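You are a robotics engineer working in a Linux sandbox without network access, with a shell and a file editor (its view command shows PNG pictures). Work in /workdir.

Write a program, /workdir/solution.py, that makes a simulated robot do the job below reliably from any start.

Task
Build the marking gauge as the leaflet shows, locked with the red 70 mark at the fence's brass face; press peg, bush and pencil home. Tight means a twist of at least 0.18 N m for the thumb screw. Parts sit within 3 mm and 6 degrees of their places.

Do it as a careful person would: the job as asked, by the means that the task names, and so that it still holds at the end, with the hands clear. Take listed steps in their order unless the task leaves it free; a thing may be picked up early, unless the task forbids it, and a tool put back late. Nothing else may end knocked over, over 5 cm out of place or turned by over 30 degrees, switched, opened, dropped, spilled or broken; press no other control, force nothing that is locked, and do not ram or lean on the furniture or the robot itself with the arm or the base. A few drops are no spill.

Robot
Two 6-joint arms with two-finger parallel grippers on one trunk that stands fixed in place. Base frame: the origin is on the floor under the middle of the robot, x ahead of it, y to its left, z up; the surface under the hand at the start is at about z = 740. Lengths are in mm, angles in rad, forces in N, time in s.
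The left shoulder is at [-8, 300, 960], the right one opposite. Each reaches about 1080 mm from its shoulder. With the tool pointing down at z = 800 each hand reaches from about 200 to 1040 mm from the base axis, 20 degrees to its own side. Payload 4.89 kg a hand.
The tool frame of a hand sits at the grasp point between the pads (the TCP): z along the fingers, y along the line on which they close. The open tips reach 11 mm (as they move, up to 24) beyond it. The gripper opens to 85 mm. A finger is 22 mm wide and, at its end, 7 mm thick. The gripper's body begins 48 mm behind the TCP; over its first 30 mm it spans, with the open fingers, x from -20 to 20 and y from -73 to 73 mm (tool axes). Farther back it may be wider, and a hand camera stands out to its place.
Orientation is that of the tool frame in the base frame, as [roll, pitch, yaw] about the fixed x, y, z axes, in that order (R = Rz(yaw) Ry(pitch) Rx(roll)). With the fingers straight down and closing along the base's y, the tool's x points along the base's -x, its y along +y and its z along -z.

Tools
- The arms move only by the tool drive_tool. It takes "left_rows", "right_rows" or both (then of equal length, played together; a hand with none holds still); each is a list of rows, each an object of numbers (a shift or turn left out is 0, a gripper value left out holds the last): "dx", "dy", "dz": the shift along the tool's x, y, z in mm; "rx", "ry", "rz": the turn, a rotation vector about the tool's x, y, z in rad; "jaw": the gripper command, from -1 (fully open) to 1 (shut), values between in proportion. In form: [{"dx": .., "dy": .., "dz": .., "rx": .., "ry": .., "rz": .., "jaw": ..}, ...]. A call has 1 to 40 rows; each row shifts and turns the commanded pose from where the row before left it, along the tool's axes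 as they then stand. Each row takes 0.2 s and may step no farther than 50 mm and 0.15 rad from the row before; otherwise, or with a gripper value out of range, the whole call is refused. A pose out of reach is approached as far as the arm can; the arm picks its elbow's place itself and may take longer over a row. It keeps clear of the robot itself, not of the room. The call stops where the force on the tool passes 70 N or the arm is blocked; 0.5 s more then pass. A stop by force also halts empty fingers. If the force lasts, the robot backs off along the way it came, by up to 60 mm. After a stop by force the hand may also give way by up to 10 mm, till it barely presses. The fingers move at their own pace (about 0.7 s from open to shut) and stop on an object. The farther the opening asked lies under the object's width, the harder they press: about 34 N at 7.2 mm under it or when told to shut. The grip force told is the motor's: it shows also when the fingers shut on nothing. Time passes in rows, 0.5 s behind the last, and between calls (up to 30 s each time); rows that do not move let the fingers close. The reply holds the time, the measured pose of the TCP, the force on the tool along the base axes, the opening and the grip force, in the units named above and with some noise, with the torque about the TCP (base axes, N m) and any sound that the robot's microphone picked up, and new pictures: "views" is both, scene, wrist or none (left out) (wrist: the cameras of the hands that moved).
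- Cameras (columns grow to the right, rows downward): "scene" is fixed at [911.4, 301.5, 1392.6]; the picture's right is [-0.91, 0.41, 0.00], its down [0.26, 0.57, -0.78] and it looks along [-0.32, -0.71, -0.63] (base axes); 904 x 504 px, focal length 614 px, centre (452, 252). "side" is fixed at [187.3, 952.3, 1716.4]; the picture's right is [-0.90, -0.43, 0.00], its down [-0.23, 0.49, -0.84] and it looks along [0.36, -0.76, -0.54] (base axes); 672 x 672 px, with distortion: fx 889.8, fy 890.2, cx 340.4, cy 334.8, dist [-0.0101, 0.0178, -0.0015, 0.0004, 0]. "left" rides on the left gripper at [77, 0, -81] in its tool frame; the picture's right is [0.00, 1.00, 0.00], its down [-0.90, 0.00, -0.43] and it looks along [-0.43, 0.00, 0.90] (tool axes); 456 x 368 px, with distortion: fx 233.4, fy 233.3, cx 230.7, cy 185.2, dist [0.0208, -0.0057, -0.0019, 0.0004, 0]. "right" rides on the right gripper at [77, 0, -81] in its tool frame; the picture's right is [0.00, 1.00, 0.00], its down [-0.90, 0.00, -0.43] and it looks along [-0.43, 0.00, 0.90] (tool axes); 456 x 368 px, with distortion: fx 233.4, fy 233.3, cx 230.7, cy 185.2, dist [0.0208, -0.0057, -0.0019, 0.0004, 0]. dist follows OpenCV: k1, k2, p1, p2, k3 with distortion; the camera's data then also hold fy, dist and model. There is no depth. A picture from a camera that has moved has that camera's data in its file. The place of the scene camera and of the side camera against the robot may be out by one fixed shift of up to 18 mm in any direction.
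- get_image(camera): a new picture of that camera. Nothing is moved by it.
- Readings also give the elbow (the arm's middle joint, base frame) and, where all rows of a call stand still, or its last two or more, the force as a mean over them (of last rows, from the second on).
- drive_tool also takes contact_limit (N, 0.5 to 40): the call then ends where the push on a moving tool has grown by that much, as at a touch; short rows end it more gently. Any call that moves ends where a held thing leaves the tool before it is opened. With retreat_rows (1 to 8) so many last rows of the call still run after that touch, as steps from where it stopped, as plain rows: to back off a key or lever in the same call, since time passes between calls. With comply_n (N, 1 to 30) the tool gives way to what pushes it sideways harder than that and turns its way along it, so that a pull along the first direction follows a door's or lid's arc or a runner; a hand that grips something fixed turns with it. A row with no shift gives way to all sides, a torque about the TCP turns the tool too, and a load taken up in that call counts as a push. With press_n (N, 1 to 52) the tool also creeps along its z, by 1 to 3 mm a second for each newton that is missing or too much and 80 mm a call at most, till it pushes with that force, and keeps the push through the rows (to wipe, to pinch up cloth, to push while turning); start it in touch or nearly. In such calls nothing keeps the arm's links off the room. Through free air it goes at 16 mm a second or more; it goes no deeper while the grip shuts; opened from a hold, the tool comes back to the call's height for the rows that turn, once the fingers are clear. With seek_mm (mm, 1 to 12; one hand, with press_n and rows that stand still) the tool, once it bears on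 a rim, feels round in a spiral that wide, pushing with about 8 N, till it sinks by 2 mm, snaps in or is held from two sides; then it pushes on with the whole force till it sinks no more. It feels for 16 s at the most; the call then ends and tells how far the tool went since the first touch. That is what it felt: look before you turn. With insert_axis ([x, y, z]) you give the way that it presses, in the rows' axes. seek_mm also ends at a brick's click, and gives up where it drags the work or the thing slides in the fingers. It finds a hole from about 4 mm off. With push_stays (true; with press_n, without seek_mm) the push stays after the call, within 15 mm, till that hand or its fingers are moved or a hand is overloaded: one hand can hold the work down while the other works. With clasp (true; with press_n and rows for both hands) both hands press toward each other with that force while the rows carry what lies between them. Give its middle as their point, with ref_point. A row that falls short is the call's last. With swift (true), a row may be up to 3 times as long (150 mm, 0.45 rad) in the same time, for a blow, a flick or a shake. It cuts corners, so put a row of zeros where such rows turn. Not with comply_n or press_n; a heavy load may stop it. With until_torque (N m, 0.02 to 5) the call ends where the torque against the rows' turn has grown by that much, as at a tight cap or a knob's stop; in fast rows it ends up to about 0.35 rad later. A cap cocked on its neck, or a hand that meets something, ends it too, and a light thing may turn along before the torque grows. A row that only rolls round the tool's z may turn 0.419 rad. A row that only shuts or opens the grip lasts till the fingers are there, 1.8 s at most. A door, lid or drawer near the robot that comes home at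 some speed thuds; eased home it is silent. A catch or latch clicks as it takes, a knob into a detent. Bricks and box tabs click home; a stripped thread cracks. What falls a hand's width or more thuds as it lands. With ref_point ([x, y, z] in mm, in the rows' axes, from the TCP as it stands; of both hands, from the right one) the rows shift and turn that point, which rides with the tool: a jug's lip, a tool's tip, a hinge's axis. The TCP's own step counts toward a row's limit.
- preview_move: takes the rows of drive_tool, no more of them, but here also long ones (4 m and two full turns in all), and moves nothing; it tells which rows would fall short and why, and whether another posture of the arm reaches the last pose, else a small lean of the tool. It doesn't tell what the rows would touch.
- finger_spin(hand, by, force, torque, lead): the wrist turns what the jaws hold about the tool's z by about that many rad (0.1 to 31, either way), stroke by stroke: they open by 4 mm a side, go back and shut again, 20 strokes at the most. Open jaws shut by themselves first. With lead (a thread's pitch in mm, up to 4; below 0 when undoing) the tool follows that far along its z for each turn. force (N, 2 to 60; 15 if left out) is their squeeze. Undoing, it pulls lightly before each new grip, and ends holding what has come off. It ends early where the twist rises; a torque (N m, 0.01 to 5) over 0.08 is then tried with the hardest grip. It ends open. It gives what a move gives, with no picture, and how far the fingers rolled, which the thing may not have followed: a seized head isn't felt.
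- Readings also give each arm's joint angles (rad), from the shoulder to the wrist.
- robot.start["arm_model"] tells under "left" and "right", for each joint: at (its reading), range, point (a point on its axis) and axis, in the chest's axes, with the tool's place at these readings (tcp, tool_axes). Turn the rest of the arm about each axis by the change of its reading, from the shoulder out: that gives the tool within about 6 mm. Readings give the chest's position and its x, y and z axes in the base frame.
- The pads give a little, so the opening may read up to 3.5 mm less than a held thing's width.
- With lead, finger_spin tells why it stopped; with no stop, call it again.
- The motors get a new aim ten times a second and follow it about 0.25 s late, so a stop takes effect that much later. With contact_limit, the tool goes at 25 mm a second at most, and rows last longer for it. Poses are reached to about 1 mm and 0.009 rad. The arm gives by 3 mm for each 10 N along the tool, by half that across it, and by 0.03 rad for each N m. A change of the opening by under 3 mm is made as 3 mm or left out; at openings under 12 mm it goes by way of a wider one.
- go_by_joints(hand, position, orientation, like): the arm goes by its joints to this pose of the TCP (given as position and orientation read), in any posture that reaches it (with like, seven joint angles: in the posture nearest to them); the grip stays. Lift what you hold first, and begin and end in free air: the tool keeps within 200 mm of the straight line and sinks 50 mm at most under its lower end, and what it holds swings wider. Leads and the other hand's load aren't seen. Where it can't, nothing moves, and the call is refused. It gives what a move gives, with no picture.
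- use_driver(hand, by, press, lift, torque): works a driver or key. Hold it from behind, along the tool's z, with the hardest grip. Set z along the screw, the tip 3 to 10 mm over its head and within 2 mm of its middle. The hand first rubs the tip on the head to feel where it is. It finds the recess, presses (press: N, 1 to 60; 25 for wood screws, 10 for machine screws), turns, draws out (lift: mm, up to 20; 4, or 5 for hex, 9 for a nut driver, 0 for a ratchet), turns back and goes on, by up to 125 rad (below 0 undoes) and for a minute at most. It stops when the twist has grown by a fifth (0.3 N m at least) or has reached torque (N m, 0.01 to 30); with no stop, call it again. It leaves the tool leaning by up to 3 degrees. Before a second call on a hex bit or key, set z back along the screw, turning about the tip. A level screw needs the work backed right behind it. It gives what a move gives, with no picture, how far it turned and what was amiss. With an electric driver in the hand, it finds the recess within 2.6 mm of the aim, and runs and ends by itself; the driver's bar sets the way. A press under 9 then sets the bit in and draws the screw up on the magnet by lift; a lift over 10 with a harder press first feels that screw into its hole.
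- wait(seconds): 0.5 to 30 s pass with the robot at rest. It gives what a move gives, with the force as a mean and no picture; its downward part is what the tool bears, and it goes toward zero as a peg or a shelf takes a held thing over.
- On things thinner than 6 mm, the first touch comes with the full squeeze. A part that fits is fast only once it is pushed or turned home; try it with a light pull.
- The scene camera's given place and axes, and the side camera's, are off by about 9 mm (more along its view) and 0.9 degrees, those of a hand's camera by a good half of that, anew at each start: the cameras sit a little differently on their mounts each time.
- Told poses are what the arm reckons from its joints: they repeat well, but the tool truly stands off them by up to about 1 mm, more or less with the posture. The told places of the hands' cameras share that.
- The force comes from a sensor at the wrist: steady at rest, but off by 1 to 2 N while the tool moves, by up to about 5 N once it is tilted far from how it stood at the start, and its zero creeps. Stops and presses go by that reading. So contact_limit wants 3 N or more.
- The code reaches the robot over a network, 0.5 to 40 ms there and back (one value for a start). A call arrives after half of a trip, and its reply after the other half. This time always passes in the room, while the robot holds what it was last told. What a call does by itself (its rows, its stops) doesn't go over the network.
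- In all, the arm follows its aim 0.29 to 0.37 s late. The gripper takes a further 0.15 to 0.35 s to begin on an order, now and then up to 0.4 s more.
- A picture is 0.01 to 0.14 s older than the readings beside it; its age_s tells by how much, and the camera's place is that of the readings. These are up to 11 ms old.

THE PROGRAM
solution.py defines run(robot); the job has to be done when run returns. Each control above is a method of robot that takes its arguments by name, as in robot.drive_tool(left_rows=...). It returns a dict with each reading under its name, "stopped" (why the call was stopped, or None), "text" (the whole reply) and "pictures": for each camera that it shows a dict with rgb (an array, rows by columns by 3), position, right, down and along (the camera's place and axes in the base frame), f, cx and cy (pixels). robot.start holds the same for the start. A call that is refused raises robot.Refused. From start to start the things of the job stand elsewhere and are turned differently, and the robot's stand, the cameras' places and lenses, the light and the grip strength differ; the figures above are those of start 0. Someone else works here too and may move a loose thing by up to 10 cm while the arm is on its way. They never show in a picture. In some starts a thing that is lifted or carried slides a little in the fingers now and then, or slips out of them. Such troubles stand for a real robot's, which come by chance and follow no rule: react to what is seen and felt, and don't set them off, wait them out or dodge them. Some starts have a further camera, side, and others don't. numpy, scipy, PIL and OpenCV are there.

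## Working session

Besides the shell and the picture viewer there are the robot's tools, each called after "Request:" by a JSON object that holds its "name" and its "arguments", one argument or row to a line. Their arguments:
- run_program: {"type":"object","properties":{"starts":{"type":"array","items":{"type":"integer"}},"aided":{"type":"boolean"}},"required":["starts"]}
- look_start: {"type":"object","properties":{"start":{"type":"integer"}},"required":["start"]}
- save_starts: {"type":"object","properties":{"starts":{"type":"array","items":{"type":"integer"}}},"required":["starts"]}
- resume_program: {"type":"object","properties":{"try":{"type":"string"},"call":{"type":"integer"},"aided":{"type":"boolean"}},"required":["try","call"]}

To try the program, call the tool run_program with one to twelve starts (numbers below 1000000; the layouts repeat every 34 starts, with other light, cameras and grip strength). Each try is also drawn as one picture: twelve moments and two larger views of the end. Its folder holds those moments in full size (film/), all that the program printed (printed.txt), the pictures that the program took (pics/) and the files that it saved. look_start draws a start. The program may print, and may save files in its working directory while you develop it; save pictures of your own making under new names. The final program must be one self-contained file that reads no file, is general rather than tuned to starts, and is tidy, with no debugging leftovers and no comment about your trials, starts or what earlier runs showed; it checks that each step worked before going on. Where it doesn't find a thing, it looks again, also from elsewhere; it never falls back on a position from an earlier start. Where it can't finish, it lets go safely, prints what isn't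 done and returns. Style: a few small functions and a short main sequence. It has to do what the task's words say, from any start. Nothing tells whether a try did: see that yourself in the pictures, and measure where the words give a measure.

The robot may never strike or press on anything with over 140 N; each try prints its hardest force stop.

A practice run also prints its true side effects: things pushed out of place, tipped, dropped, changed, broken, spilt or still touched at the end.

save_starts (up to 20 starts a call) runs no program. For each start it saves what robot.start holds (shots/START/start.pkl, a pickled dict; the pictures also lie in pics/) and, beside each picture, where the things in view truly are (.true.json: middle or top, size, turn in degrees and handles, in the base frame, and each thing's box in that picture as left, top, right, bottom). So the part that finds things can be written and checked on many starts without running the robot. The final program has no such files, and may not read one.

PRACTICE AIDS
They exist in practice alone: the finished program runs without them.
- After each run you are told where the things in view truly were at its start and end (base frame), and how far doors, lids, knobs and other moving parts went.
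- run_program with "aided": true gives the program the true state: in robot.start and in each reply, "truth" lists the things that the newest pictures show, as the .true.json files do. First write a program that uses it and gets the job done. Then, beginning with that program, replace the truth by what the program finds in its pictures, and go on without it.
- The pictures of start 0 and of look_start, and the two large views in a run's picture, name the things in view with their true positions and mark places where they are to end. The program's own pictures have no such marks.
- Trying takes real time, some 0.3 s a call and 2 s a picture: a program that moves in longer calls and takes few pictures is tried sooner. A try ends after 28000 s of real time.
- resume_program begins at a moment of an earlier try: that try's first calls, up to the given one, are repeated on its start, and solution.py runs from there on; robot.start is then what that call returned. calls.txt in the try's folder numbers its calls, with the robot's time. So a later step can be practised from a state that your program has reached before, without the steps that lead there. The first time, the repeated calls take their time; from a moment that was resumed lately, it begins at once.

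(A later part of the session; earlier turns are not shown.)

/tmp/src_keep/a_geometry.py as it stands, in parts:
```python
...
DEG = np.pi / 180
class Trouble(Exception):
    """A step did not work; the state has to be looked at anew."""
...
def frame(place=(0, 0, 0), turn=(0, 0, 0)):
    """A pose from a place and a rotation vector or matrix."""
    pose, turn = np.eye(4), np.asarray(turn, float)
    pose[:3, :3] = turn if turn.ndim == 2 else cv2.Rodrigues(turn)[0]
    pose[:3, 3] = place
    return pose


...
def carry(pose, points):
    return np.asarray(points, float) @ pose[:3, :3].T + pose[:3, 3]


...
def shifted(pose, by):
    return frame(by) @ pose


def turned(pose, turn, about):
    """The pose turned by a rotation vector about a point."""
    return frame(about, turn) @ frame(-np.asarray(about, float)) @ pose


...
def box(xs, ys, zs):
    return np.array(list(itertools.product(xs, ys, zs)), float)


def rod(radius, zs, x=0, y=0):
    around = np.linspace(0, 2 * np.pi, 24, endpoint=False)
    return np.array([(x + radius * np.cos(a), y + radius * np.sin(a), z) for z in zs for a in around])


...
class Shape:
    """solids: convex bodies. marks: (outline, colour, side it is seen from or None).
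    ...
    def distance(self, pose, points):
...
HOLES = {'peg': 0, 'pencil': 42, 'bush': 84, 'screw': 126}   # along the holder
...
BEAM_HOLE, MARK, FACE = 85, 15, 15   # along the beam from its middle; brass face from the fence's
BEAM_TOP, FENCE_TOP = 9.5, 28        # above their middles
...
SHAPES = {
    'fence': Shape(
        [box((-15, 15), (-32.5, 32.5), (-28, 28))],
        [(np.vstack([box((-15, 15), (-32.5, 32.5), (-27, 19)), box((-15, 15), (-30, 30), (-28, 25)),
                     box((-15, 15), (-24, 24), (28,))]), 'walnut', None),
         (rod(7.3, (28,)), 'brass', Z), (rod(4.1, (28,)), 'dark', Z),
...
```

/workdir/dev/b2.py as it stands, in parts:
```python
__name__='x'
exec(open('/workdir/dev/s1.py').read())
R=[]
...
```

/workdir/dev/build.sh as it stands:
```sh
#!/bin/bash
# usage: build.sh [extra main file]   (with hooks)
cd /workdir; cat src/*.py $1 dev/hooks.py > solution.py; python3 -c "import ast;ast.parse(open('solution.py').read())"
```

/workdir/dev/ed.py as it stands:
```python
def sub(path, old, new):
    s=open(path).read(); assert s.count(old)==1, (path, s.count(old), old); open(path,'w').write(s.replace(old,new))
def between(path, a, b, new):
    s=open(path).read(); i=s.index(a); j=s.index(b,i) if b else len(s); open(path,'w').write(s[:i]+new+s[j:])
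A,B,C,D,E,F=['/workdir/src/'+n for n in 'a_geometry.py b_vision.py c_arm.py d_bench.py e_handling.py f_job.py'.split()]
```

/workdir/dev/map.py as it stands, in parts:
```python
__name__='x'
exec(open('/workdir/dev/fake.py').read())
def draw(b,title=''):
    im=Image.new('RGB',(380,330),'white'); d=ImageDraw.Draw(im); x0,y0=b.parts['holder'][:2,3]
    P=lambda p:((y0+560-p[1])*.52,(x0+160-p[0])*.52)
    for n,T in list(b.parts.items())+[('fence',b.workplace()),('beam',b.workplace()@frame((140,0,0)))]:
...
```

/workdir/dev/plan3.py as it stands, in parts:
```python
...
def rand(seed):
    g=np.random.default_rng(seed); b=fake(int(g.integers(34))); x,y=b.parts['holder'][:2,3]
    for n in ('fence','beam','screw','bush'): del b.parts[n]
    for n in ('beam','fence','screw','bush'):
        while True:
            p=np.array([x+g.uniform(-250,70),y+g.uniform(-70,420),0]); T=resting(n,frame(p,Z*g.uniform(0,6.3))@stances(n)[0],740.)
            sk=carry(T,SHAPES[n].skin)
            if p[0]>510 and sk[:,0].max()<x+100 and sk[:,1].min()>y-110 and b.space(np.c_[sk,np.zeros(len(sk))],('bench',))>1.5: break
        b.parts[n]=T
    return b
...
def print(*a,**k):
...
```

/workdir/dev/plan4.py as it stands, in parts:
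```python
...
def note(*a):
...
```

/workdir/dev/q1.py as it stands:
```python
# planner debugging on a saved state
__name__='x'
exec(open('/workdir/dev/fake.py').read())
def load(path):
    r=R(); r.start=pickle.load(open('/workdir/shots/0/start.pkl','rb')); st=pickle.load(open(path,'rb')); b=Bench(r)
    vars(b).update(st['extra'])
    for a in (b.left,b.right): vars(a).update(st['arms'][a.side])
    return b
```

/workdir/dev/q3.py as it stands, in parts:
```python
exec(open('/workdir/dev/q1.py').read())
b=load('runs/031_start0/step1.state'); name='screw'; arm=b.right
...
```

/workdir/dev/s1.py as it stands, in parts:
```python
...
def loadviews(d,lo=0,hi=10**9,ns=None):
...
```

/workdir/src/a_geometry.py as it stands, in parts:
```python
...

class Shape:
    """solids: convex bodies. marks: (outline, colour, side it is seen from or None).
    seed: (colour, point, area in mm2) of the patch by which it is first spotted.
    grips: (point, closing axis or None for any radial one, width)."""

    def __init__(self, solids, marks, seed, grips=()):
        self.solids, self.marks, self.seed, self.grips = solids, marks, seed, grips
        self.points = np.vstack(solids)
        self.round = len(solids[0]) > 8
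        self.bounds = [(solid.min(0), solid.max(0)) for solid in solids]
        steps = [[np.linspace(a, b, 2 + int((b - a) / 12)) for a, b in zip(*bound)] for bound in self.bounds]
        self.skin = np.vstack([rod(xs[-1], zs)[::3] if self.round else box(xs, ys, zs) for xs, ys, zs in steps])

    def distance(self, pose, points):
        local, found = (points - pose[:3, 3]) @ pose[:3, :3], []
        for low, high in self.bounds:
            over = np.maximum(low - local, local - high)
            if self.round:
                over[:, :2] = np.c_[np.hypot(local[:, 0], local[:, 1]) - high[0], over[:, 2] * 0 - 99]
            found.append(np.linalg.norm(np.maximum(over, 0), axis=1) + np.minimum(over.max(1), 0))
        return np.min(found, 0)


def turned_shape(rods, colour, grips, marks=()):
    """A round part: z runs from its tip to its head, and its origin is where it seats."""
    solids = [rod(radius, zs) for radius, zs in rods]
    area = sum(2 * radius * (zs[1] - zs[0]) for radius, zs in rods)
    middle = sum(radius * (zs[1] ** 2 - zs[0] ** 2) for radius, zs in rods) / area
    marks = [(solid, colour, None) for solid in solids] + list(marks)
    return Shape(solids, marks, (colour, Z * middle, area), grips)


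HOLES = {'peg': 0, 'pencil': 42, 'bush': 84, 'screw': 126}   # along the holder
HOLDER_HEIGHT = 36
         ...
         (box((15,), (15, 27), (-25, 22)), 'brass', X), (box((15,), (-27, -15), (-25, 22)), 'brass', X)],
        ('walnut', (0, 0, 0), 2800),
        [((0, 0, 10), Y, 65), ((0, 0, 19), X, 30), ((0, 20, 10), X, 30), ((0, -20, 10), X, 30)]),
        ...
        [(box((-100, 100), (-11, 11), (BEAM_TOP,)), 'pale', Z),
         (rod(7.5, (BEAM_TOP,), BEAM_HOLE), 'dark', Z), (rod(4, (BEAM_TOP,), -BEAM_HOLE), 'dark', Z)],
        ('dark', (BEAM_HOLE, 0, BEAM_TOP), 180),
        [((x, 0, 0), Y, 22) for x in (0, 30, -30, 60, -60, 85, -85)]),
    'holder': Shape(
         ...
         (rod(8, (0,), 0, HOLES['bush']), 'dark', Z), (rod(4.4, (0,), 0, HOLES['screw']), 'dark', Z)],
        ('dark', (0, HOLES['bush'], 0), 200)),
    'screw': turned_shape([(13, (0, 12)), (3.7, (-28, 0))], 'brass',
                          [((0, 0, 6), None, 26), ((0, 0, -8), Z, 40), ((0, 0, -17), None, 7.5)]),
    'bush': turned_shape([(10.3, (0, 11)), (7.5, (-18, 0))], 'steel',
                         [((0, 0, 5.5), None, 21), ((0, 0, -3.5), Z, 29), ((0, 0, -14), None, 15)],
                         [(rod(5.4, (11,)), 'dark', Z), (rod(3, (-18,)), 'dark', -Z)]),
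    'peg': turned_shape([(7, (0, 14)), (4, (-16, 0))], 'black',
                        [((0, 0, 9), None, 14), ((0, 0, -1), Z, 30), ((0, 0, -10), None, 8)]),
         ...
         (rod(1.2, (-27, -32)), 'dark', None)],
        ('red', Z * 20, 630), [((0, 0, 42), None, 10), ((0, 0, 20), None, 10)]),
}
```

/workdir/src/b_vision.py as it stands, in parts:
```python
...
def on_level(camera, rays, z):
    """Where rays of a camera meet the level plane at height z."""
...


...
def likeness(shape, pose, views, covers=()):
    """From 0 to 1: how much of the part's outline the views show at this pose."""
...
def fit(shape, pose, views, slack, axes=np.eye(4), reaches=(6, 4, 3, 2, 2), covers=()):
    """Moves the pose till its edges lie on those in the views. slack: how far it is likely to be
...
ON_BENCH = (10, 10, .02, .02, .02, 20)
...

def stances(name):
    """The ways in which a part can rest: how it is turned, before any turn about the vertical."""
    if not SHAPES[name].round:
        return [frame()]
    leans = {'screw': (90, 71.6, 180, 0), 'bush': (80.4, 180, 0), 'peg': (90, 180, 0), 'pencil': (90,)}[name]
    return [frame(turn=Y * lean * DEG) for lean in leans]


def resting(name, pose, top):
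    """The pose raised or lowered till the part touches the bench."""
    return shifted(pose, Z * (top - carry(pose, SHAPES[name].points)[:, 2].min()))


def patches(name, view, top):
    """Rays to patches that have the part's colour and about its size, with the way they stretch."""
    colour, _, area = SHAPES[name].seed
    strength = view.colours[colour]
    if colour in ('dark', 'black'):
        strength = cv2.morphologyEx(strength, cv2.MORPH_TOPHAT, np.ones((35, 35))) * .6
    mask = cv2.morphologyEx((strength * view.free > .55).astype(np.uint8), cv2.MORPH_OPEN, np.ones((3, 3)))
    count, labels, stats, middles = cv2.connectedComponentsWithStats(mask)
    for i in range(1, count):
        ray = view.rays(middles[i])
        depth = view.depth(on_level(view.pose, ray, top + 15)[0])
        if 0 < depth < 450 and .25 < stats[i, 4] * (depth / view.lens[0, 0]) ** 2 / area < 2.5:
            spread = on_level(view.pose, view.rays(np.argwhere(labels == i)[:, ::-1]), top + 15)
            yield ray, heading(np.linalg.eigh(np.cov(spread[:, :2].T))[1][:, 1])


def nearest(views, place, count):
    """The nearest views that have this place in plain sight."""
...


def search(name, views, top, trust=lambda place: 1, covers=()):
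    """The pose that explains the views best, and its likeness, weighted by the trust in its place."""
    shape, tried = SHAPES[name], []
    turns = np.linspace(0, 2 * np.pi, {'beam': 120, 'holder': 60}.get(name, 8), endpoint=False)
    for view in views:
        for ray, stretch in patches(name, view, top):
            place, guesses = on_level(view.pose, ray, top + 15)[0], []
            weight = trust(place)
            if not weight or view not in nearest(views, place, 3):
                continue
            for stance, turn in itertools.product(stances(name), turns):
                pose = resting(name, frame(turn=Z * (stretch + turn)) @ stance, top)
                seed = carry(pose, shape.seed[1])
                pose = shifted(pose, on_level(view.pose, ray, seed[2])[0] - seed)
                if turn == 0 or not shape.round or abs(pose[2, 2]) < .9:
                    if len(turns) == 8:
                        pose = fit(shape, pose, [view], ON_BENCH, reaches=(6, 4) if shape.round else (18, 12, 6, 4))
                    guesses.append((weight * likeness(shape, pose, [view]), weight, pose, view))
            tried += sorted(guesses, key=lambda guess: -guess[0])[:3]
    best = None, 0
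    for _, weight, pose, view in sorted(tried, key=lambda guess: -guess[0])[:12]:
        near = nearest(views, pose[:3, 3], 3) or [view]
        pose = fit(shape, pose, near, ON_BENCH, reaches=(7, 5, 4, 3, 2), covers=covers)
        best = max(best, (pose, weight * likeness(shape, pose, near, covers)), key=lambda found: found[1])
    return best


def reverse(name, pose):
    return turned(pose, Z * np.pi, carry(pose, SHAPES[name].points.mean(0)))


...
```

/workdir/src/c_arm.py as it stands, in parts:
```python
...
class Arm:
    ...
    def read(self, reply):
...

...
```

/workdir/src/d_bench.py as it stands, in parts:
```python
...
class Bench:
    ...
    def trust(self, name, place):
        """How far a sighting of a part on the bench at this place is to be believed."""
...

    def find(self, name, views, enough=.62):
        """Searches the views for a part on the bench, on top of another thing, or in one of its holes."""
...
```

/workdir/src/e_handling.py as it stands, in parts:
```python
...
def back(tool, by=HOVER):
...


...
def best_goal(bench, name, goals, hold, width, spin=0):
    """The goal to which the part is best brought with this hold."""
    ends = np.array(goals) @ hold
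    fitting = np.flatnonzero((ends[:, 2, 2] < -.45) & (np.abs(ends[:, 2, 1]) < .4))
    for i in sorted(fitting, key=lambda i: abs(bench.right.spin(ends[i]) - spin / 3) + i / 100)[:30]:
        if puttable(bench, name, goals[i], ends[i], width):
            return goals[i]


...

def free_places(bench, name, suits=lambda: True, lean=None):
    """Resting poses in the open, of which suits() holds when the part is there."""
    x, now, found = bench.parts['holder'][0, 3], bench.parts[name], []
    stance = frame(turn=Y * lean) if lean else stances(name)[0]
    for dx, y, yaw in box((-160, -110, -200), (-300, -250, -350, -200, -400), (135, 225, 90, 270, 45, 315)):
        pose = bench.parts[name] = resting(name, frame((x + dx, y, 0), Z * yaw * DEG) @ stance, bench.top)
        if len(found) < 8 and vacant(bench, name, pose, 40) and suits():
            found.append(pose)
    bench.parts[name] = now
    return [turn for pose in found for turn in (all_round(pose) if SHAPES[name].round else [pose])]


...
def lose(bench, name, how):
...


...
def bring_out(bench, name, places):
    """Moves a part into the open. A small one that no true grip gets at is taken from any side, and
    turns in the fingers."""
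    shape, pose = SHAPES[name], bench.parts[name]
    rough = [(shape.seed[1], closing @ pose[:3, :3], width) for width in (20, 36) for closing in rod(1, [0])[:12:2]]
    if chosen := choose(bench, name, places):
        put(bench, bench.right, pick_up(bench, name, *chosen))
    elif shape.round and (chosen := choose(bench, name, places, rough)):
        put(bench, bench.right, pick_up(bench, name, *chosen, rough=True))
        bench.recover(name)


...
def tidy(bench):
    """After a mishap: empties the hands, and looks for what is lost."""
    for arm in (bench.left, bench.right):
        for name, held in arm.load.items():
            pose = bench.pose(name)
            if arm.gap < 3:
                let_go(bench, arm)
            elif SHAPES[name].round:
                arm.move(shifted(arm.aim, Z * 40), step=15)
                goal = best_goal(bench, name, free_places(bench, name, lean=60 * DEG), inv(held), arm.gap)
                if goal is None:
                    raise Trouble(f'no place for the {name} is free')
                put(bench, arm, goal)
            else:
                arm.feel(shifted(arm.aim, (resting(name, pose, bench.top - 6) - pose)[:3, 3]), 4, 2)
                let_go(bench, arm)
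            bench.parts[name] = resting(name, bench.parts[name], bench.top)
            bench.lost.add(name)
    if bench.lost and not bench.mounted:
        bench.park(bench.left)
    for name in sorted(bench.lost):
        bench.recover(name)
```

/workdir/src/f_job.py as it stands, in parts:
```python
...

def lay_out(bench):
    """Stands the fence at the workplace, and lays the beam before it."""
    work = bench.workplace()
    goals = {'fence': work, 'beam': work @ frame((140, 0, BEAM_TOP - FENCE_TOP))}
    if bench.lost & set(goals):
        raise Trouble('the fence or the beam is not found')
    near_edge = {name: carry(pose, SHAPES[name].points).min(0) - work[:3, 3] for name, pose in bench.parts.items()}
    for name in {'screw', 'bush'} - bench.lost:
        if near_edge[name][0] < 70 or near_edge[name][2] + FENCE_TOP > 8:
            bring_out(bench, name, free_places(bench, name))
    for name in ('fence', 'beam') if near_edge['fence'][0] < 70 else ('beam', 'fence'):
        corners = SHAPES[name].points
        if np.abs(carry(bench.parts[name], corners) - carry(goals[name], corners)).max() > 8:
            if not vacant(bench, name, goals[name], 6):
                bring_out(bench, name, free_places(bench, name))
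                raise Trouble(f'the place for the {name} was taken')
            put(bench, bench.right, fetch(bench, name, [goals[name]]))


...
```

View /tmp/b.png

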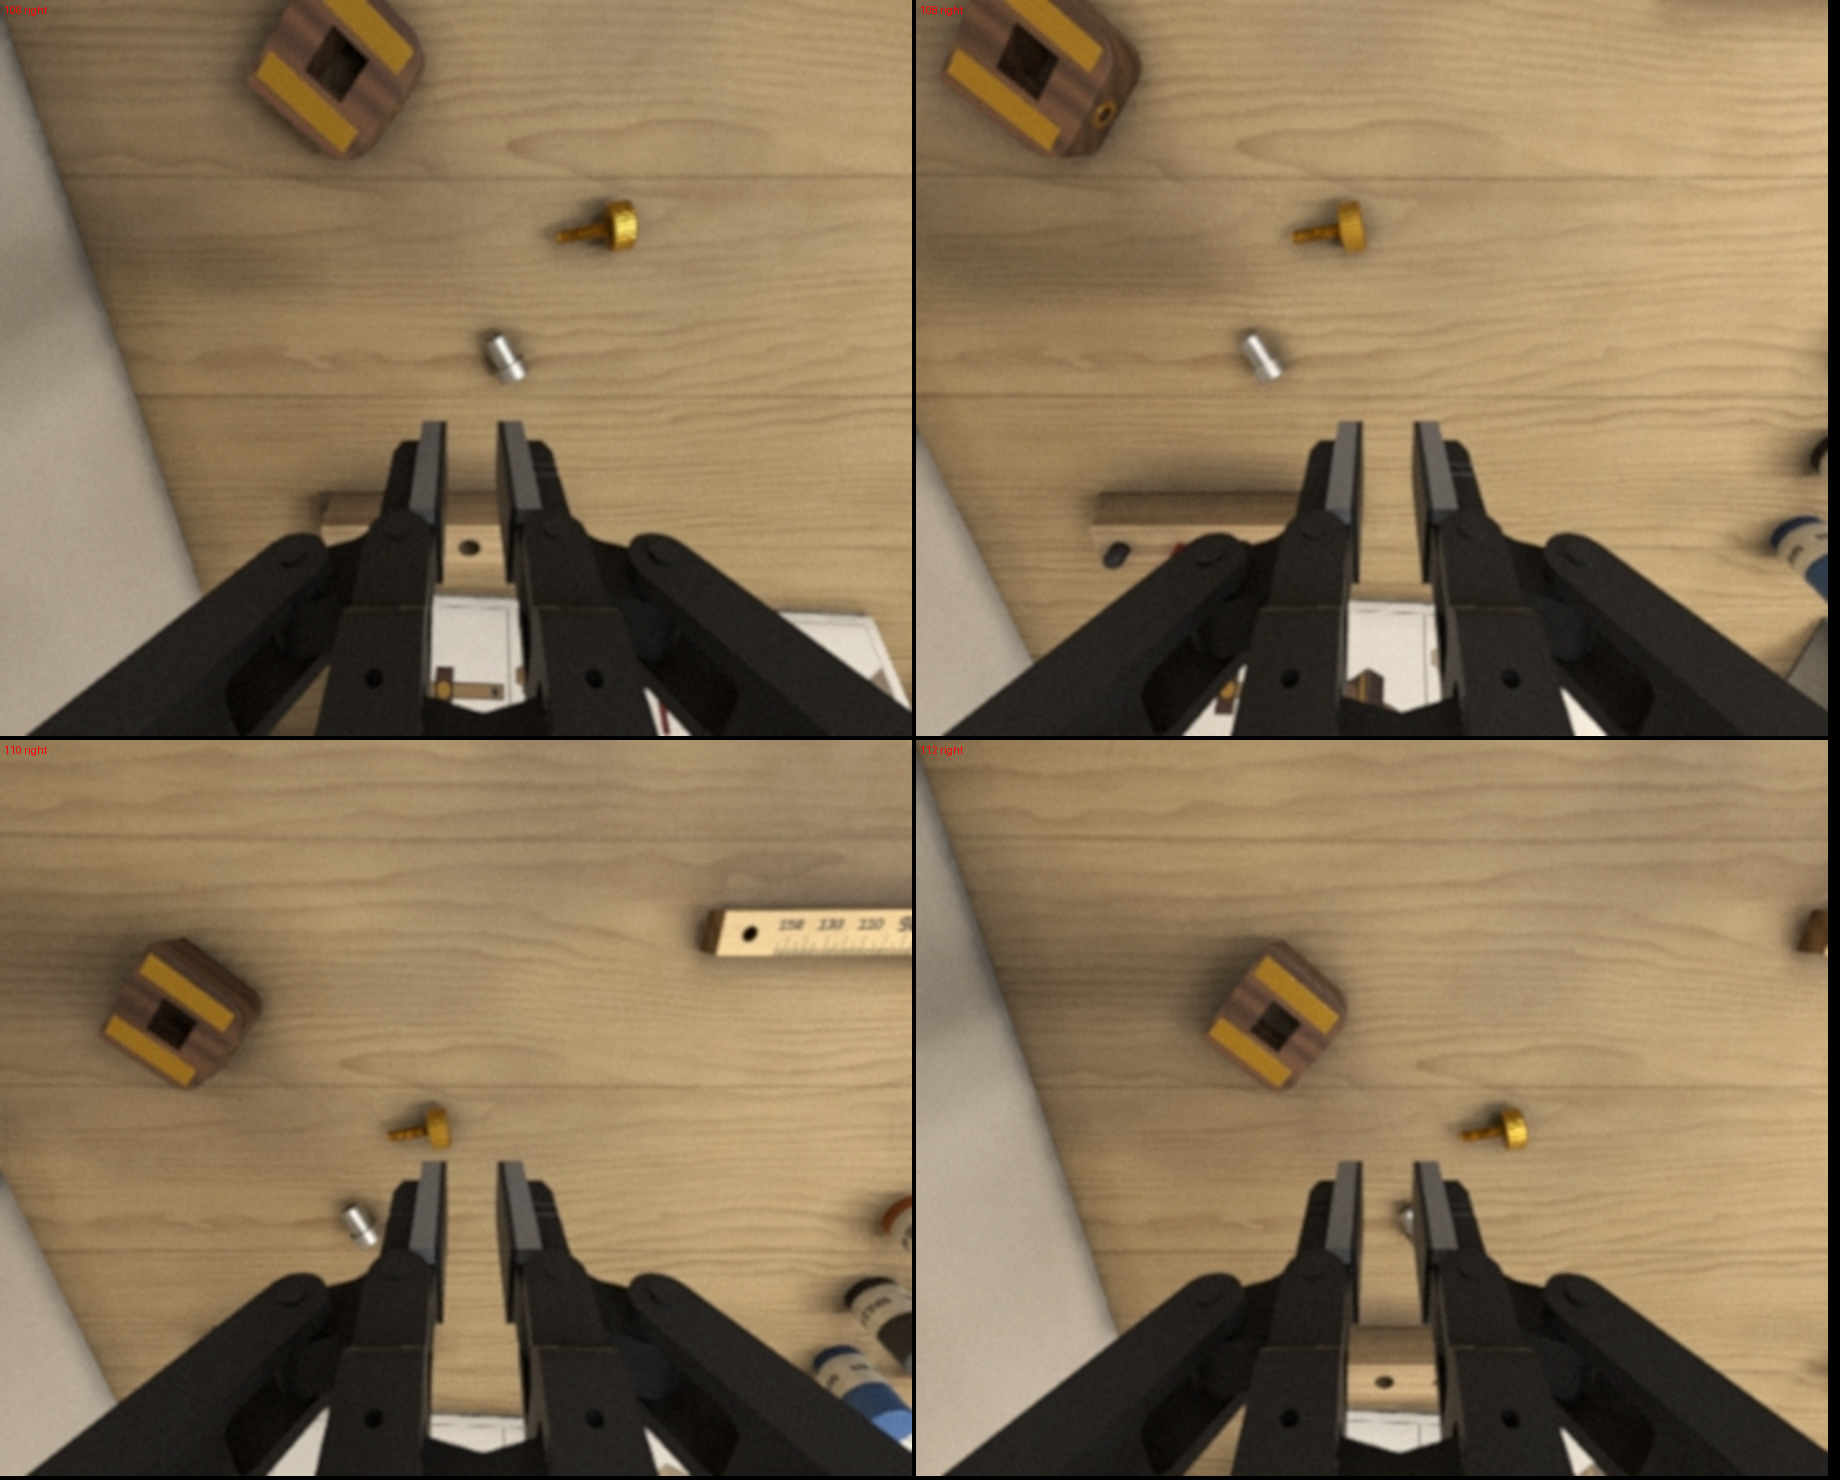

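View /tmp/a.png

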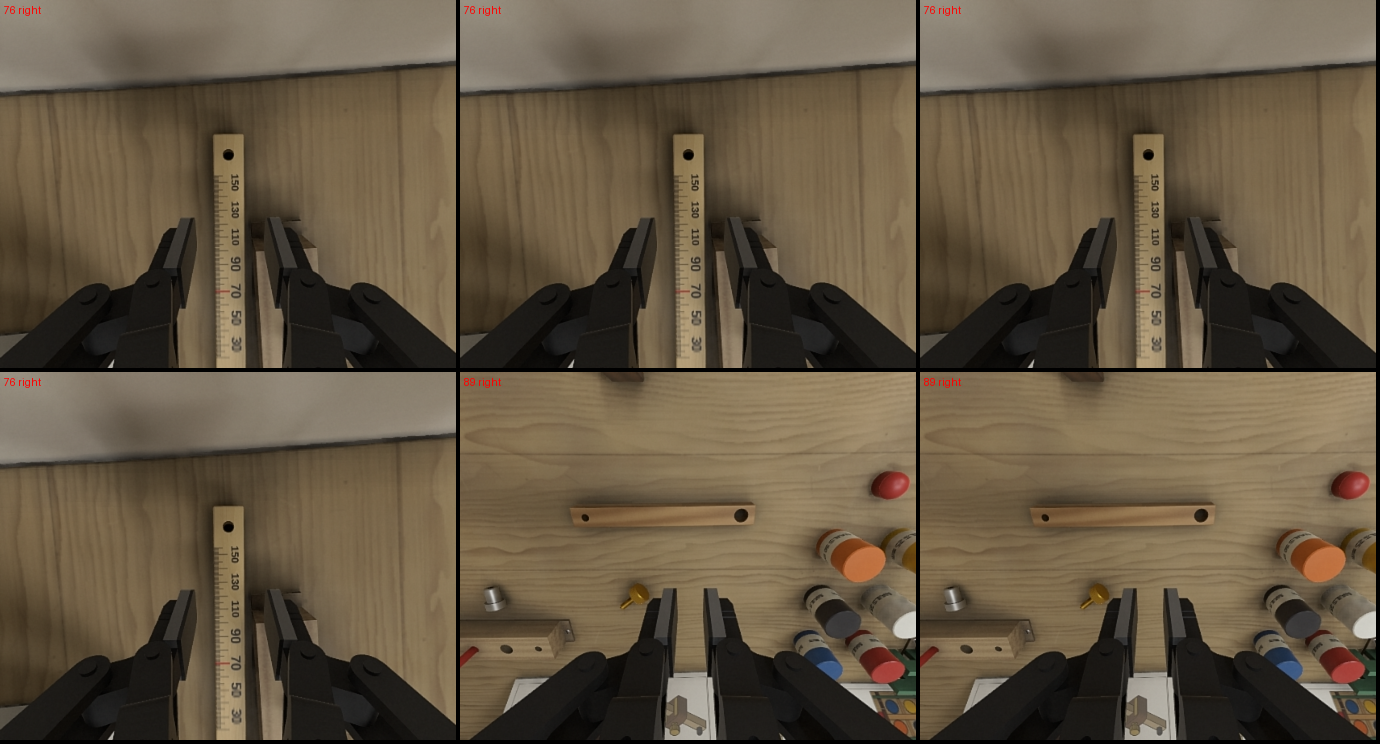

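```bash
cd /workdir && export OMP_NUM_THREADS=1; grep -n "seed\|stances\|lean" src/*.py | cut -c1-170; python3 - <<'E'
exec(open('dev/ed.py').read())
between(A,"class Shape:","    def distance(",'''class Shape:
    """solids: convex bodies. marks: (outline, colour, side it is seen from or None); the shorter that
    side's vector, the more squarely it has to be faced. seeds: (colour, point, area in mm2) of a patch by which
    the part is first spotted, and the stances in which it then may rest, before any turn about the vertical.
    grips: (point, closing axis or None for any radial one, width)."""

    def __init__(self, solids, marks, seeds, grips=()):
        self.solids, self.marks, self.seeds, self.grips = solids, marks, seeds, grips
        self.points = np.vstack(solids)
        self.round = len(solids[0]) > 8
        self.bounds = [(solid.min(0), solid.max(0)) for solid in solids]
        steps = [[np.linspace(a, b, 2 + int((b - a) / 12)) for a, b in zip(*bound)] for bound in self.bounds]
        self.skin = np.vstack([rod(xs[-1], zs)[::3] if self.round else box(xs, ys, zs) for xs, ys, zs in steps])

''')
between(A,"def turned_shape(","HOLES = {",'''def leaning(*degrees, axis=Y):
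    return [frame(turn=axis * lean * DEG) for lean in degrees]


def turned_shape(rods, colour, stances, grips, marks=()):
    """A round part: z runs from its tip to its head, and its origin is where it seats."""
    solids = [rod(radius, zs) for radius, zs in rods]
    area = sum(2 * radius * (zs[1] - zs[0]) for radius, zs in rods)
    middle = sum(radius * (zs[1] ** 2 - zs[0] ** 2) for radius, zs in rods) / area
    marks = [(solid, colour, None) for solid in solids] + list(marks)
    return Shape(solids, marks, [(colour, Z * middle, area, stances)], grips)


''')
sub(A,"        ('walnut', (0, 0, 0), 2800),","        [('walnut', (0, 0, 0), 2800, leaning(0, 90))],")
sub(A,"""         (rod(7.5, (BEAM_TOP,), BEAM_HOLE), 'dark', Z), (rod(4, (BEAM_TOP,), -BEAM_HOLE), 'dark', Z)],
        ('dark', (BEAM_HOLE, 0, BEAM_TOP), 180),
        [((x, 0, 0), Y, 22) for x in (0, 30, -30, 60, -60, 85, -85)]),""","""         (rod(7.5, (BEAM_TOP,), BEAM_HOLE), 'dark', Z), (rod(4, (BEAM_TOP,), -BEAM_HOLE), 'dark', Z),
         (box((-100, 100), (-11, 11), (-BEAM_TOP, BEAM_TOP)), 'walnut', -Z),
         *((box((-100, 100), [11 * side], (-BEAM_TOP, BEAM_TOP)), 'walnut', Y * side / 4) for side in (1, -1))],
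        [('dark', (BEAM_HOLE, 0, BEAM_TOP), 180, leaning(0)), ('walnut', (0, 0, 0), 4400, leaning(90, 180, axis=X))],
        [((x, 0, 0), *across) for across in ((Y, 22), (Z, 19)) for x in (0, 30, -30, 60, -60, 85, -85)]),""")
sub(A,"        ('dark', (0, HOLES['bush'], 0), 200)),","        [('dark', (0, HOLES['bush'], 0), 200, leaning(0))]),")
sub(A,"(3.7, (-28, 0))], 'brass',","(3.7, (-28, 0))], 'brass', leaning(90, 71.6, 180, 0),")
sub(A,"(7.5, (-18, 0))], 'steel',","(7.5, (-18, 0))], 'steel', leaning(80.4, 180, 0),")
sub(A,"(4, (-16, 0))], 'black',","(4, (-16, 0))], 'black', leaning(90, 180, 0),")
sub(A,"        ('red', Z * 20, 630), [","        [('red', Z * 20, 630, leaning(90))], [")
between(B,"def stances(name):","def resting(","")
sub(B,'''def patches(name, view, top):
    """Rays to patches that have the part's colour and about its size, with the way they stretch."""
    colour, _, area = SHAPES[name].seed
''','''def patches(view, colour, area, top):
    """Rays to patches of this colour and about this size, with the way they stretch."""
''')
between(B,"def search(","    best = None, 0",'''def guesses(name, seed, view, ray, stretch, top):
    """Poses that put a seed of the part on this ray. A mere hole does not tell which way the part lies."""
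    shape, (colour, point, _, stances) = SHAPES[name], seed
    turns = np.linspace(0, 2 * np.pi, 120 if colour == 'dark' else 8, endpoint=False)
    for stance, turn in itertools.product(stances, turns):
        pose = resting(name, frame(turn=Z * (stretch + turn)) @ stance, top)
        pose = shifted(pose, on_level(view.pose, ray, carry(pose, point)[2])[0] - carry(pose, point))
        if colour == 'dark':
            yield pose
        elif turn == 0 or not shape.round or abs(pose[2, 2]) < .9:
            yield fit(shape, pose, [view], ON_BENCH, reaches=(6, 4) if shape.round else (18, 12, 6, 4))


def search(name, views, top, trust=lambda place: 1, covers=()):
    """The pose that explains the views best, and its likeness, weighted by the trust in its place."""
    shape, tried = SHAPES[name], []
    for view, seed in itertools.product(views, shape.seeds):
        for ray, stretch in patches(view, seed[0], seed[2], top):
            place = on_level(view.pose, ray, top + 15)[0]
            if (weight := trust(place)) and view in nearest(views, place, 3):
                scored = [(weight * likeness(shape, pose, [view]), weight, pose, view)
                          for pose in guesses(name, seed, view, ray, stretch, top)]
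                tried += sorted(scored, key=lambda guess: -guess[0])[:3]
''')
sub(B,"    return turned(pose, Z * np.pi, carry(pose, SHAPES[name].points.mean(0)))","    return pose @ turned(frame(), Z * np.pi, SHAPES[name].points.mean(0))")
sub(E,'''def free_places(bench, name, suits=lambda: True, lean=None):''','''def free_places(bench, name, suits=lambda: True, stance=None):''')
sub(E,"    stance = frame(turn=Y * lean) if lean else stances(name)[0]\n","    stance = SHAPES[name].seeds[0][3][0] if stance is None else stance\n")
sub(E,"(shape.seed[1], closing","(shape.seeds[0][1], closing")
sub(E,"free_places(bench, name, lean=60 * DEG)","free_places(bench, name, stance=frame(turn=Y * 60 * DEG))")
sub(E,"    fitting = np.flatnonzero((ends[:, 2, 2] < -.45) & (np.abs(ends[:, 2, 1]) < .4))","    fitting = np.flatnonzero((ends[:, 2, 2] < -.45) & (np.abs(ends[:, 2, 1]) < (.4 if SHAPES[name].round else 1)))")
sub(F,'''def lay_out(bench):''','''def roll_beam(bench):
    """Rolls the beam towards its scale by one face: lets go of it while it leans too far to fall back."""
    roll = np.arctan2(*bench.parts['beam'][2, 1:3])
    places = free_places(bench, 'beam', stance=frame(turn=X * (roll - np.sign(roll) * 60 * DEG)))
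    bring_out(bench, 'beam', [shifted(place, Z * 16) for place in places])


def lay_out(bench):''')
sub(F,"""        raise Trouble('the fence or the beam is not found')
""","""        raise Trouble('the fence or the beam is not found')
    if bench.parts['beam'][2, 2] < .7:
        roll_beam(bench)
        raise lose(bench, 'beam', 'known to lie with its scale up')
""")
E
sed -i 's/stances(n)\[0\]/SHAPES[n].seeds[0][3][0]/' dev/plan3.py
cat > /tmp/t.py <<'E'
__name__='x'
exec(open('/workdir/dev/s1.py').read()); exec(open('/workdir/dev/q1.py').read())
def truth(*a): pass
for d,name,sets in (('runs/042_start108','fence',((106,112),(114,130),(132,148),(151,157))),('runs/035_start42','beam',((89,95),(97,113),(115,131)))):
  for lo,hi in sets:
    b=load(d+'/step0.state'); V=loadviews(d,lo,hi); t0=time.time()
    b.find(name,V); print('   ',b.parts[name][:3,0].round(2),b.parts[name][:3,2].round(2),time.time()-t0)
E
python3 /tmp/t.py
```

```text
src/a_geometry.py:94:    seed: (colour, point, area in mm2) of the patch by which it is first spotted.
src/a_geometry.py:97:    def __init__(self, solids, marks, seed, grips=()):
src/a_geometry.py:98:        self.solids, self.marks, self.seed, self.grips = solids, marks, seed, grips
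src/b_vision.py:207:def stances(name):
src/b_vision.py:211:    leans = {'screw': (90, 71.6, 180, 0), 'bush': (80.4, 180, 0), 'peg': (90, 180, 0), 'pencil': (90,)}[name]
src/b_vision.py:212:    return [frame(turn=Y * lean * DEG) for lean in leans]
src/b_vision.py:222:    colour, _, area = SHAPES[name].seed
src/b_vision.py:253:            for stance, turn in itertools.product(stances(name), turns):
src/b_vision.py:255:                seed = carry(pose, shape.seed[1])
src/b_vision.py:256:                pose = shifted(pose, on_level(view.pose, ray, seed[2])[0] - seed)
src/e_handling.py:68:        lean = np.arccos(np.clip(-ends[:, 2, 2].min(), -1, 1)) / DEG
src/e_handling.py:69:        if lean < 63:
src/e_handling.py:71:            options.append((cost + lean ** 2 / 150 + misses // 2 * 40, tool, width))
src/e_handling.py:90:def free_places(bench, name, suits=lambda: True, lean=None):
src/e_handling.py:93:    stance = frame(turn=Y * lean) if lean else stances(name)[0]
src/e_handling.py:168:    rough = [(shape.seed[1], closing @ pose[:3, :3], width) for width in (20, 36) for closing in rod(1, [0])[:12:2]]
src/e_handling.py:228:                goal = best_goal(bench, name, free_places(bench, name, lean=60 * DEG), inv(held), arm.gap)
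found fence [ 451.6 -480.6  756.1] yaw 156.0 tilt 90.0 [0.86]
    [ 0. -0.  1.] [ 0.7  0.8 -0. ] 0.7387166023254395
found fence [ 451.1 -480.3  756.1] yaw -158.3 tilt 90.0 [0.89]
    [0. 0. 1.] [ 0.7  0.8 -0. ] 2.146034002304077
found fence [ 451.7 -479.7  756.1] yaw -174.2 tilt 90.0 [0.92]
    [0. 0. 1.] [ 0.7  0.8 -0. ] 3.553964138031006
found fence [ 451.3 -480.6  756.1] yaw 149.8 tilt 90.0 [0.77]
    [ 0. -0.  1.] [ 0.7  0.8 -0. ] 0.7529456615447998
found beam [ 659.8 -202.9  748.6] yaw 90.7 tilt 180.0 [0.87]
    [-0.  1.  0.] [ 0.  0. -1.] 5.21114444732666
found beam [ 659.2 -202.8  748.6] yaw 90.8 tilt 0.0 [0.56]
    [0.1 1.  0. ] [ 0. -0.  1.] 1.3045623302459717
found beam [ 595.1 -107.4  748.6] yaw 96.0 tilt 0.0 [0.64]
    [-0.1  1.   0. ] [ 0. -0.  1.] 5.173507452011108
```

```bash
cd /workdir && cat > dev/xtumble.py <<'E'


# ---- tips the fence and the beam over (practice only)
def _tumble(bench):
    k=getattr(bench,'kind',None)
    if k is not None: return
    k=bench.kind=int(abs(bench.parts['fence'][0,3])+abs(bench.parts['beam'][1,3]))%6
    note('TUMBLE',k)
    bring_out(bench,'fence',free_places(bench,'fence',stance=frame(turn=Y*(90 if k%2 else -90)*DEG)))
    bench.lost.add('fence')
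    for i in range(2 if k//2==2 else 1):
        roll=np.arctan2(*bench.parts['beam'][2,1:3]); way=np.sign(roll) if i else (1 if k//2 else -1)
        bring_out(bench,'beam',[shifted(p,Z*16) for p in free_places(bench,'beam',stance=frame(turn=X*(roll+way*60*DEG)))])
        bench.lost.add('beam'); tidy(bench)
STEPS=[STEPS[0],('tumble',_tumble),STEPS[1]]
E
bash dev/build.sh dev/xtumble.py
```

```text
(no output)
```

Request:
{"name": "run_program", "arguments": {
  "starts": [140,149,152,155],
  "aided": true
}}

```text
start 140: the program ran to its end; ended at 542 s after 415 calls; force stops 0; side effects: none; picture: runs/043_start140/film.png
truly, at the start (base frame, mm): gauge fence middle [697.0, -151.0, 768.0], turned 100.0 degrees; gauge beam middle [630.0, -421.0, 749.0], turned -30.0 degrees; thumb screw middle [747.0, -243.0, 753.0], turned -28.0 degrees; stop peg middle [785.0, -503.0, 775.0], turned -90.0 degrees; pencil bush middle [844.0, -250.0, 750.0], turned -80.0 degrees; pencil stub middle [784.0, -461.0, 786.0], turned -90.0 degrees; yellow nail tin middle [650.0, 80.0, 769.0], turned -130.0 degrees; handle knob middle [580.0, 40.0, 751.0], turned -90.0 degrees; orange nail tin middle [650.0, 2.0, 769.0], turned -113.0 degrees; white nail tin middle [728.0, 80.0, 769.0], turned -96.0 degrees; black nail tin middle [728.0, 2.0, 769.0], turned -79.0 degrees; tote floor middle [660.0, 270.0, 747.0], turned -90.0 degrees; red nail tin middle [806.0, 80.0, 769.0], turned -62.0 degrees; blue nail tin middle [806.0, 2.0, 769.0], turned -45.0 degrees; long divider middle [785.0, 240.0, 764.0], turned -90.0 degrees; tote side middle [825.0, 240.0, 764.0], turned -90.0 degrees
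truly, at the end (base frame, mm): gauge fence middle [452.0, -230.0, 768.0], turned 89.0 degrees; gauge beam middle [452.0, -229.0, 767.0], turned 89.0 degrees; thumb screw middle [747.0, -243.0, 753.0], turned -28.0 degrees; stop peg middle [785.0, -503.0, 775.0], turned -90.0 degrees; pencil bush middle [844.0, -250.0, 750.0], turned -80.0 degrees; pencil stub middle [784.0, -461.0, 786.0], turned -90.0 degrees; handle knob middle [580.0, 40.0, 751.0], turned -90.0 degrees; orange nail tin middle [650.0, 2.0, 769.0], turned -113.0 degrees; yellow nail tin middle [650.0, 80.0, 769.0], turned -130.0 degrees; black nail tin middle [728.0, 2.0, 769.0], turned -79.0 degrees; white nail tin middle [728.0, 80.0, 769.0], turned -96.0 degrees; blue nail tin middle [806.0, 2.0, 769.0], turned -45.0 degrees; red nail tin middle [806.0, 80.0, 769.0], turned -62.0 degrees; tote floor middle [660.0, 270.0, 747.0], turned -90.0 degrees
Mishap: the fence or the beam is not found.
Mishap: the fence or the beam is not found.
Mishap: the fence or the beam is not found.
Mishap: the fence is not found where it can be gripped.

start 149: the program ran to its end; ended at 220 s after 133 calls; force stops 0; side effects: none; picture: runs/043_start149/film.png
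truly, at the start (base frame, mm): gauge fence middle [683.0, -345.0, 768.0], turned -41.0 degrees; gauge beam middle [694.0, -186.0, 749.0], turned -100.0 degrees; thumb screw middle [799.0, -417.0, 753.0], turned -60.0 degrees; stop peg middle [735.0, -503.0, 775.0], turned -90.0 degrees; pencil bush middle [816.0, -270.0, 750.0], turned -63.0 degrees; pencil stub middle [734.0, -460.0, 786.0], turned -90.0 degrees; orange nail tin middle [600.0, 2.0, 769.0], turned -113.0 degrees; yellow nail tin middle [600.0, 80.0, 769.0], turned -130.0 degrees; handle knob middle [530.0, 40.0, 751.0], turned -90.0 degrees; black nail tin middle [678.0, 2.0, 769.0], turned -79.0 degrees; white nail tin middle [678.0, 80.0, 769.0], turned -96.0 degrees; blue nail tin middle [756.0, 2.0, 769.0], turned -45.0 degrees; red nail tin middle [756.0, 80.0, 769.0], turned -62.0 degrees; tote floor middle [610.0, 270.0, 747.0], turned -90.0 degrees; long divider middle [735.0, 240.0, 764.0], turned -90.0 degrees; tote side middle [775.0, 240.0, 764.0], turned -90.0 degrees
truly, at the end (base frame, mm): gauge fence middle [404.0, -231.0, 768.0], turned 90.0 degrees; gauge beam middle [403.0, -231.0, 767.0], turned 90.0 degrees; thumb screw middle [799.0, -417.0, 753.0], turned -60.0 degrees; stop peg middle [735.0, -503.0, 775.0], turned -90.0 degrees; pencil bush middle [818.0, -269.0, 750.0], turned -12.0 degrees; pencil stub middle [734.0, -460.0, 786.0], turned -90.0 degrees; handle knob middle [530.0, 40.0, 751.0], turned -90.0 degrees; orange nail tin middle [600.0, 2.0, 769.0], turned -113.0 degrees; yellow nail tin middle [600.0, 80.0, 769.0], turned -130.0 degrees; black nail tin middle [678.0, 2.0, 769.0], turned -79.0 degrees; blue nail tin middle [756.0, 2.0, 769.0], turned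 -45.0 degrees; tote floor middle [610.0, 270.0, 747.0], turned -90.0 degrees
Mishap: the fence is not where it was.

start 152: the program ran to its end; ended at 275 s after 183 calls; force stops 0; side effects: none; picture: runs/043_start152/film.png
truly, at the start (base frame, mm): gauge fence middle [609.0, -265.0, 768.0], turned 108.0 degrees; gauge beam middle [697.0, -110.0, 749.0], turned 111.0 degrees; thumb screw middle [639.0, -413.0, 753.0], turned -87.0 degrees; stop peg middle [785.0, -453.0, 775.0], turned -90.0 degrees; pencil bush middle [709.0, -438.0, 750.0], turned -57.0 degrees; pencil stub middle [784.0, -410.0, 786.0], turned -90.0 degrees; orange nail tin middle [650.0, 52.0, 769.0], turned -113.0 degrees; handle knob middle [580.0, 90.0, 751.0], turned -90.0 degrees; yellow nail tin middle [650.0, 130.0, 769.0], turned -130.0 degrees; black nail tin middle [728.0, 52.0, 769.0], turned -79.0 degrees
truly, at the end (base frame, mm): gauge fence middle [455.0, -230.0, 768.0], turned 88.0 degrees; gauge beam middle [454.0, -230.0, 767.0], turned 89.0 degrees; thumb screw middle [639.0, -413.0, 753.0], turned -87.0 degrees; stop peg middle [785.0, -453.0, 775.0], turned -90.0 degrees; pencil bush middle [709.0, -438.0, 750.0], turned -57.0 degrees; pencil stub middle [784.0, -410.0, 786.0], turned -90.0 degrees; handle knob middle [580.0, 90.0, 751.0], turned -90.0 degrees; orange nail tin middle [650.0, 52.0, 769.0], turned -113.0 degrees; yellow nail tin middle [650.0, 130.0, 769.0], turned -130.0 degrees; black nail tin middle [728.0, 52.0, 769.0], turned -79.0 degrees; white nail tin middle [728.0, 130.0, 769.0], turned -96.0 degrees; blue nail tin middle [806.0, 52.0, 769.0], turned -45.0 degrees; red nail tin middle [806.0, 130.0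, 769.0], turned -62.0 degrees
Mishap: the beam is not in the fingers.

start 155: the program ran to its end; ended at 377 s after 244 calls; force stops 0; side effects: none; picture: runs/043_start155/film.png
truly, at the start (base frame, mm): gauge fence middle [626.0, -225.0, 768.0], turned 78.0 degrees; gauge beam middle [683.0, -85.0, 749.0], turned 162.0 degrees; thumb screw middle [606.0, -444.0, 753.0], turned -27.0 degrees; stop peg middle [735.0, -503.0, 775.0], turned -90.0 degrees; pencil bush middle [643.0, -319.0, 750.0], turned 30.0 degrees; pencil stub middle [734.0, -460.0, 786.0], turned -90.0 degrees; orange nail tin middle [600.0, 2.0, 769.0], turned -113.0 degrees; handle knob middle [530.0, 40.0, 751.0], turned -90.0 degrees; yellow nail tin middle [600.0, 80.0, 769.0], turned -130.0 degrees; black nail tin middle [678.0, 2.0, 769.0], turned -79.0 degrees; white nail tin middle [678.0, 80.0, 769.0], turned -96.0 degrees; blue nail tin middle [756.0, 2.0, 769.0], turned -45.0 degrees; red nail tin middle [756.0, 80.0, 769.0], turned -62.0 degrees
truly, at the end (base frame, mm): gauge fence middle [406.0, -230.0, 768.0], turned 90.0 degrees; gauge beam middle [405.0, -229.0, 767.0], turned 90.0 degrees; thumb screw middle [606.0, -444.0, 753.0], turned -27.0 degrees; stop peg middle [735.0, -503.0, 775.0], turned -90.0 degrees; pencil bush middle [643.0, -319.0, 750.0], turned 30.0 degrees; pencil stub middle [734.0, -460.0, 786.0], turned -90.0 degrees; handle knob middle [530.0, 40.0, 751.0], turned -90.0 degrees; orange nail tin middle [600.0, 2.0, 769.0], turned -113.0 degrees; yellow nail tin middle [600.0, 80.0, 769.0], turned -130.0 degrees; black nail tin middle [678.0, 2.0, 769.0], turned -79.0 degrees; white nail tin middle [678.0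, 80.0, 769.0], turned -96.0 degrees; blue nail tin middle [756.0, 2.0, 769.0], turned -45.0 degrees; red nail tin middle [756.0, 80.0, 769.0], turned -62.0 degrees; tote floor middle [610.0, 270.0, 747.0], turned -90.0 degrees
Mishap: the beam is not in the fingers.
```

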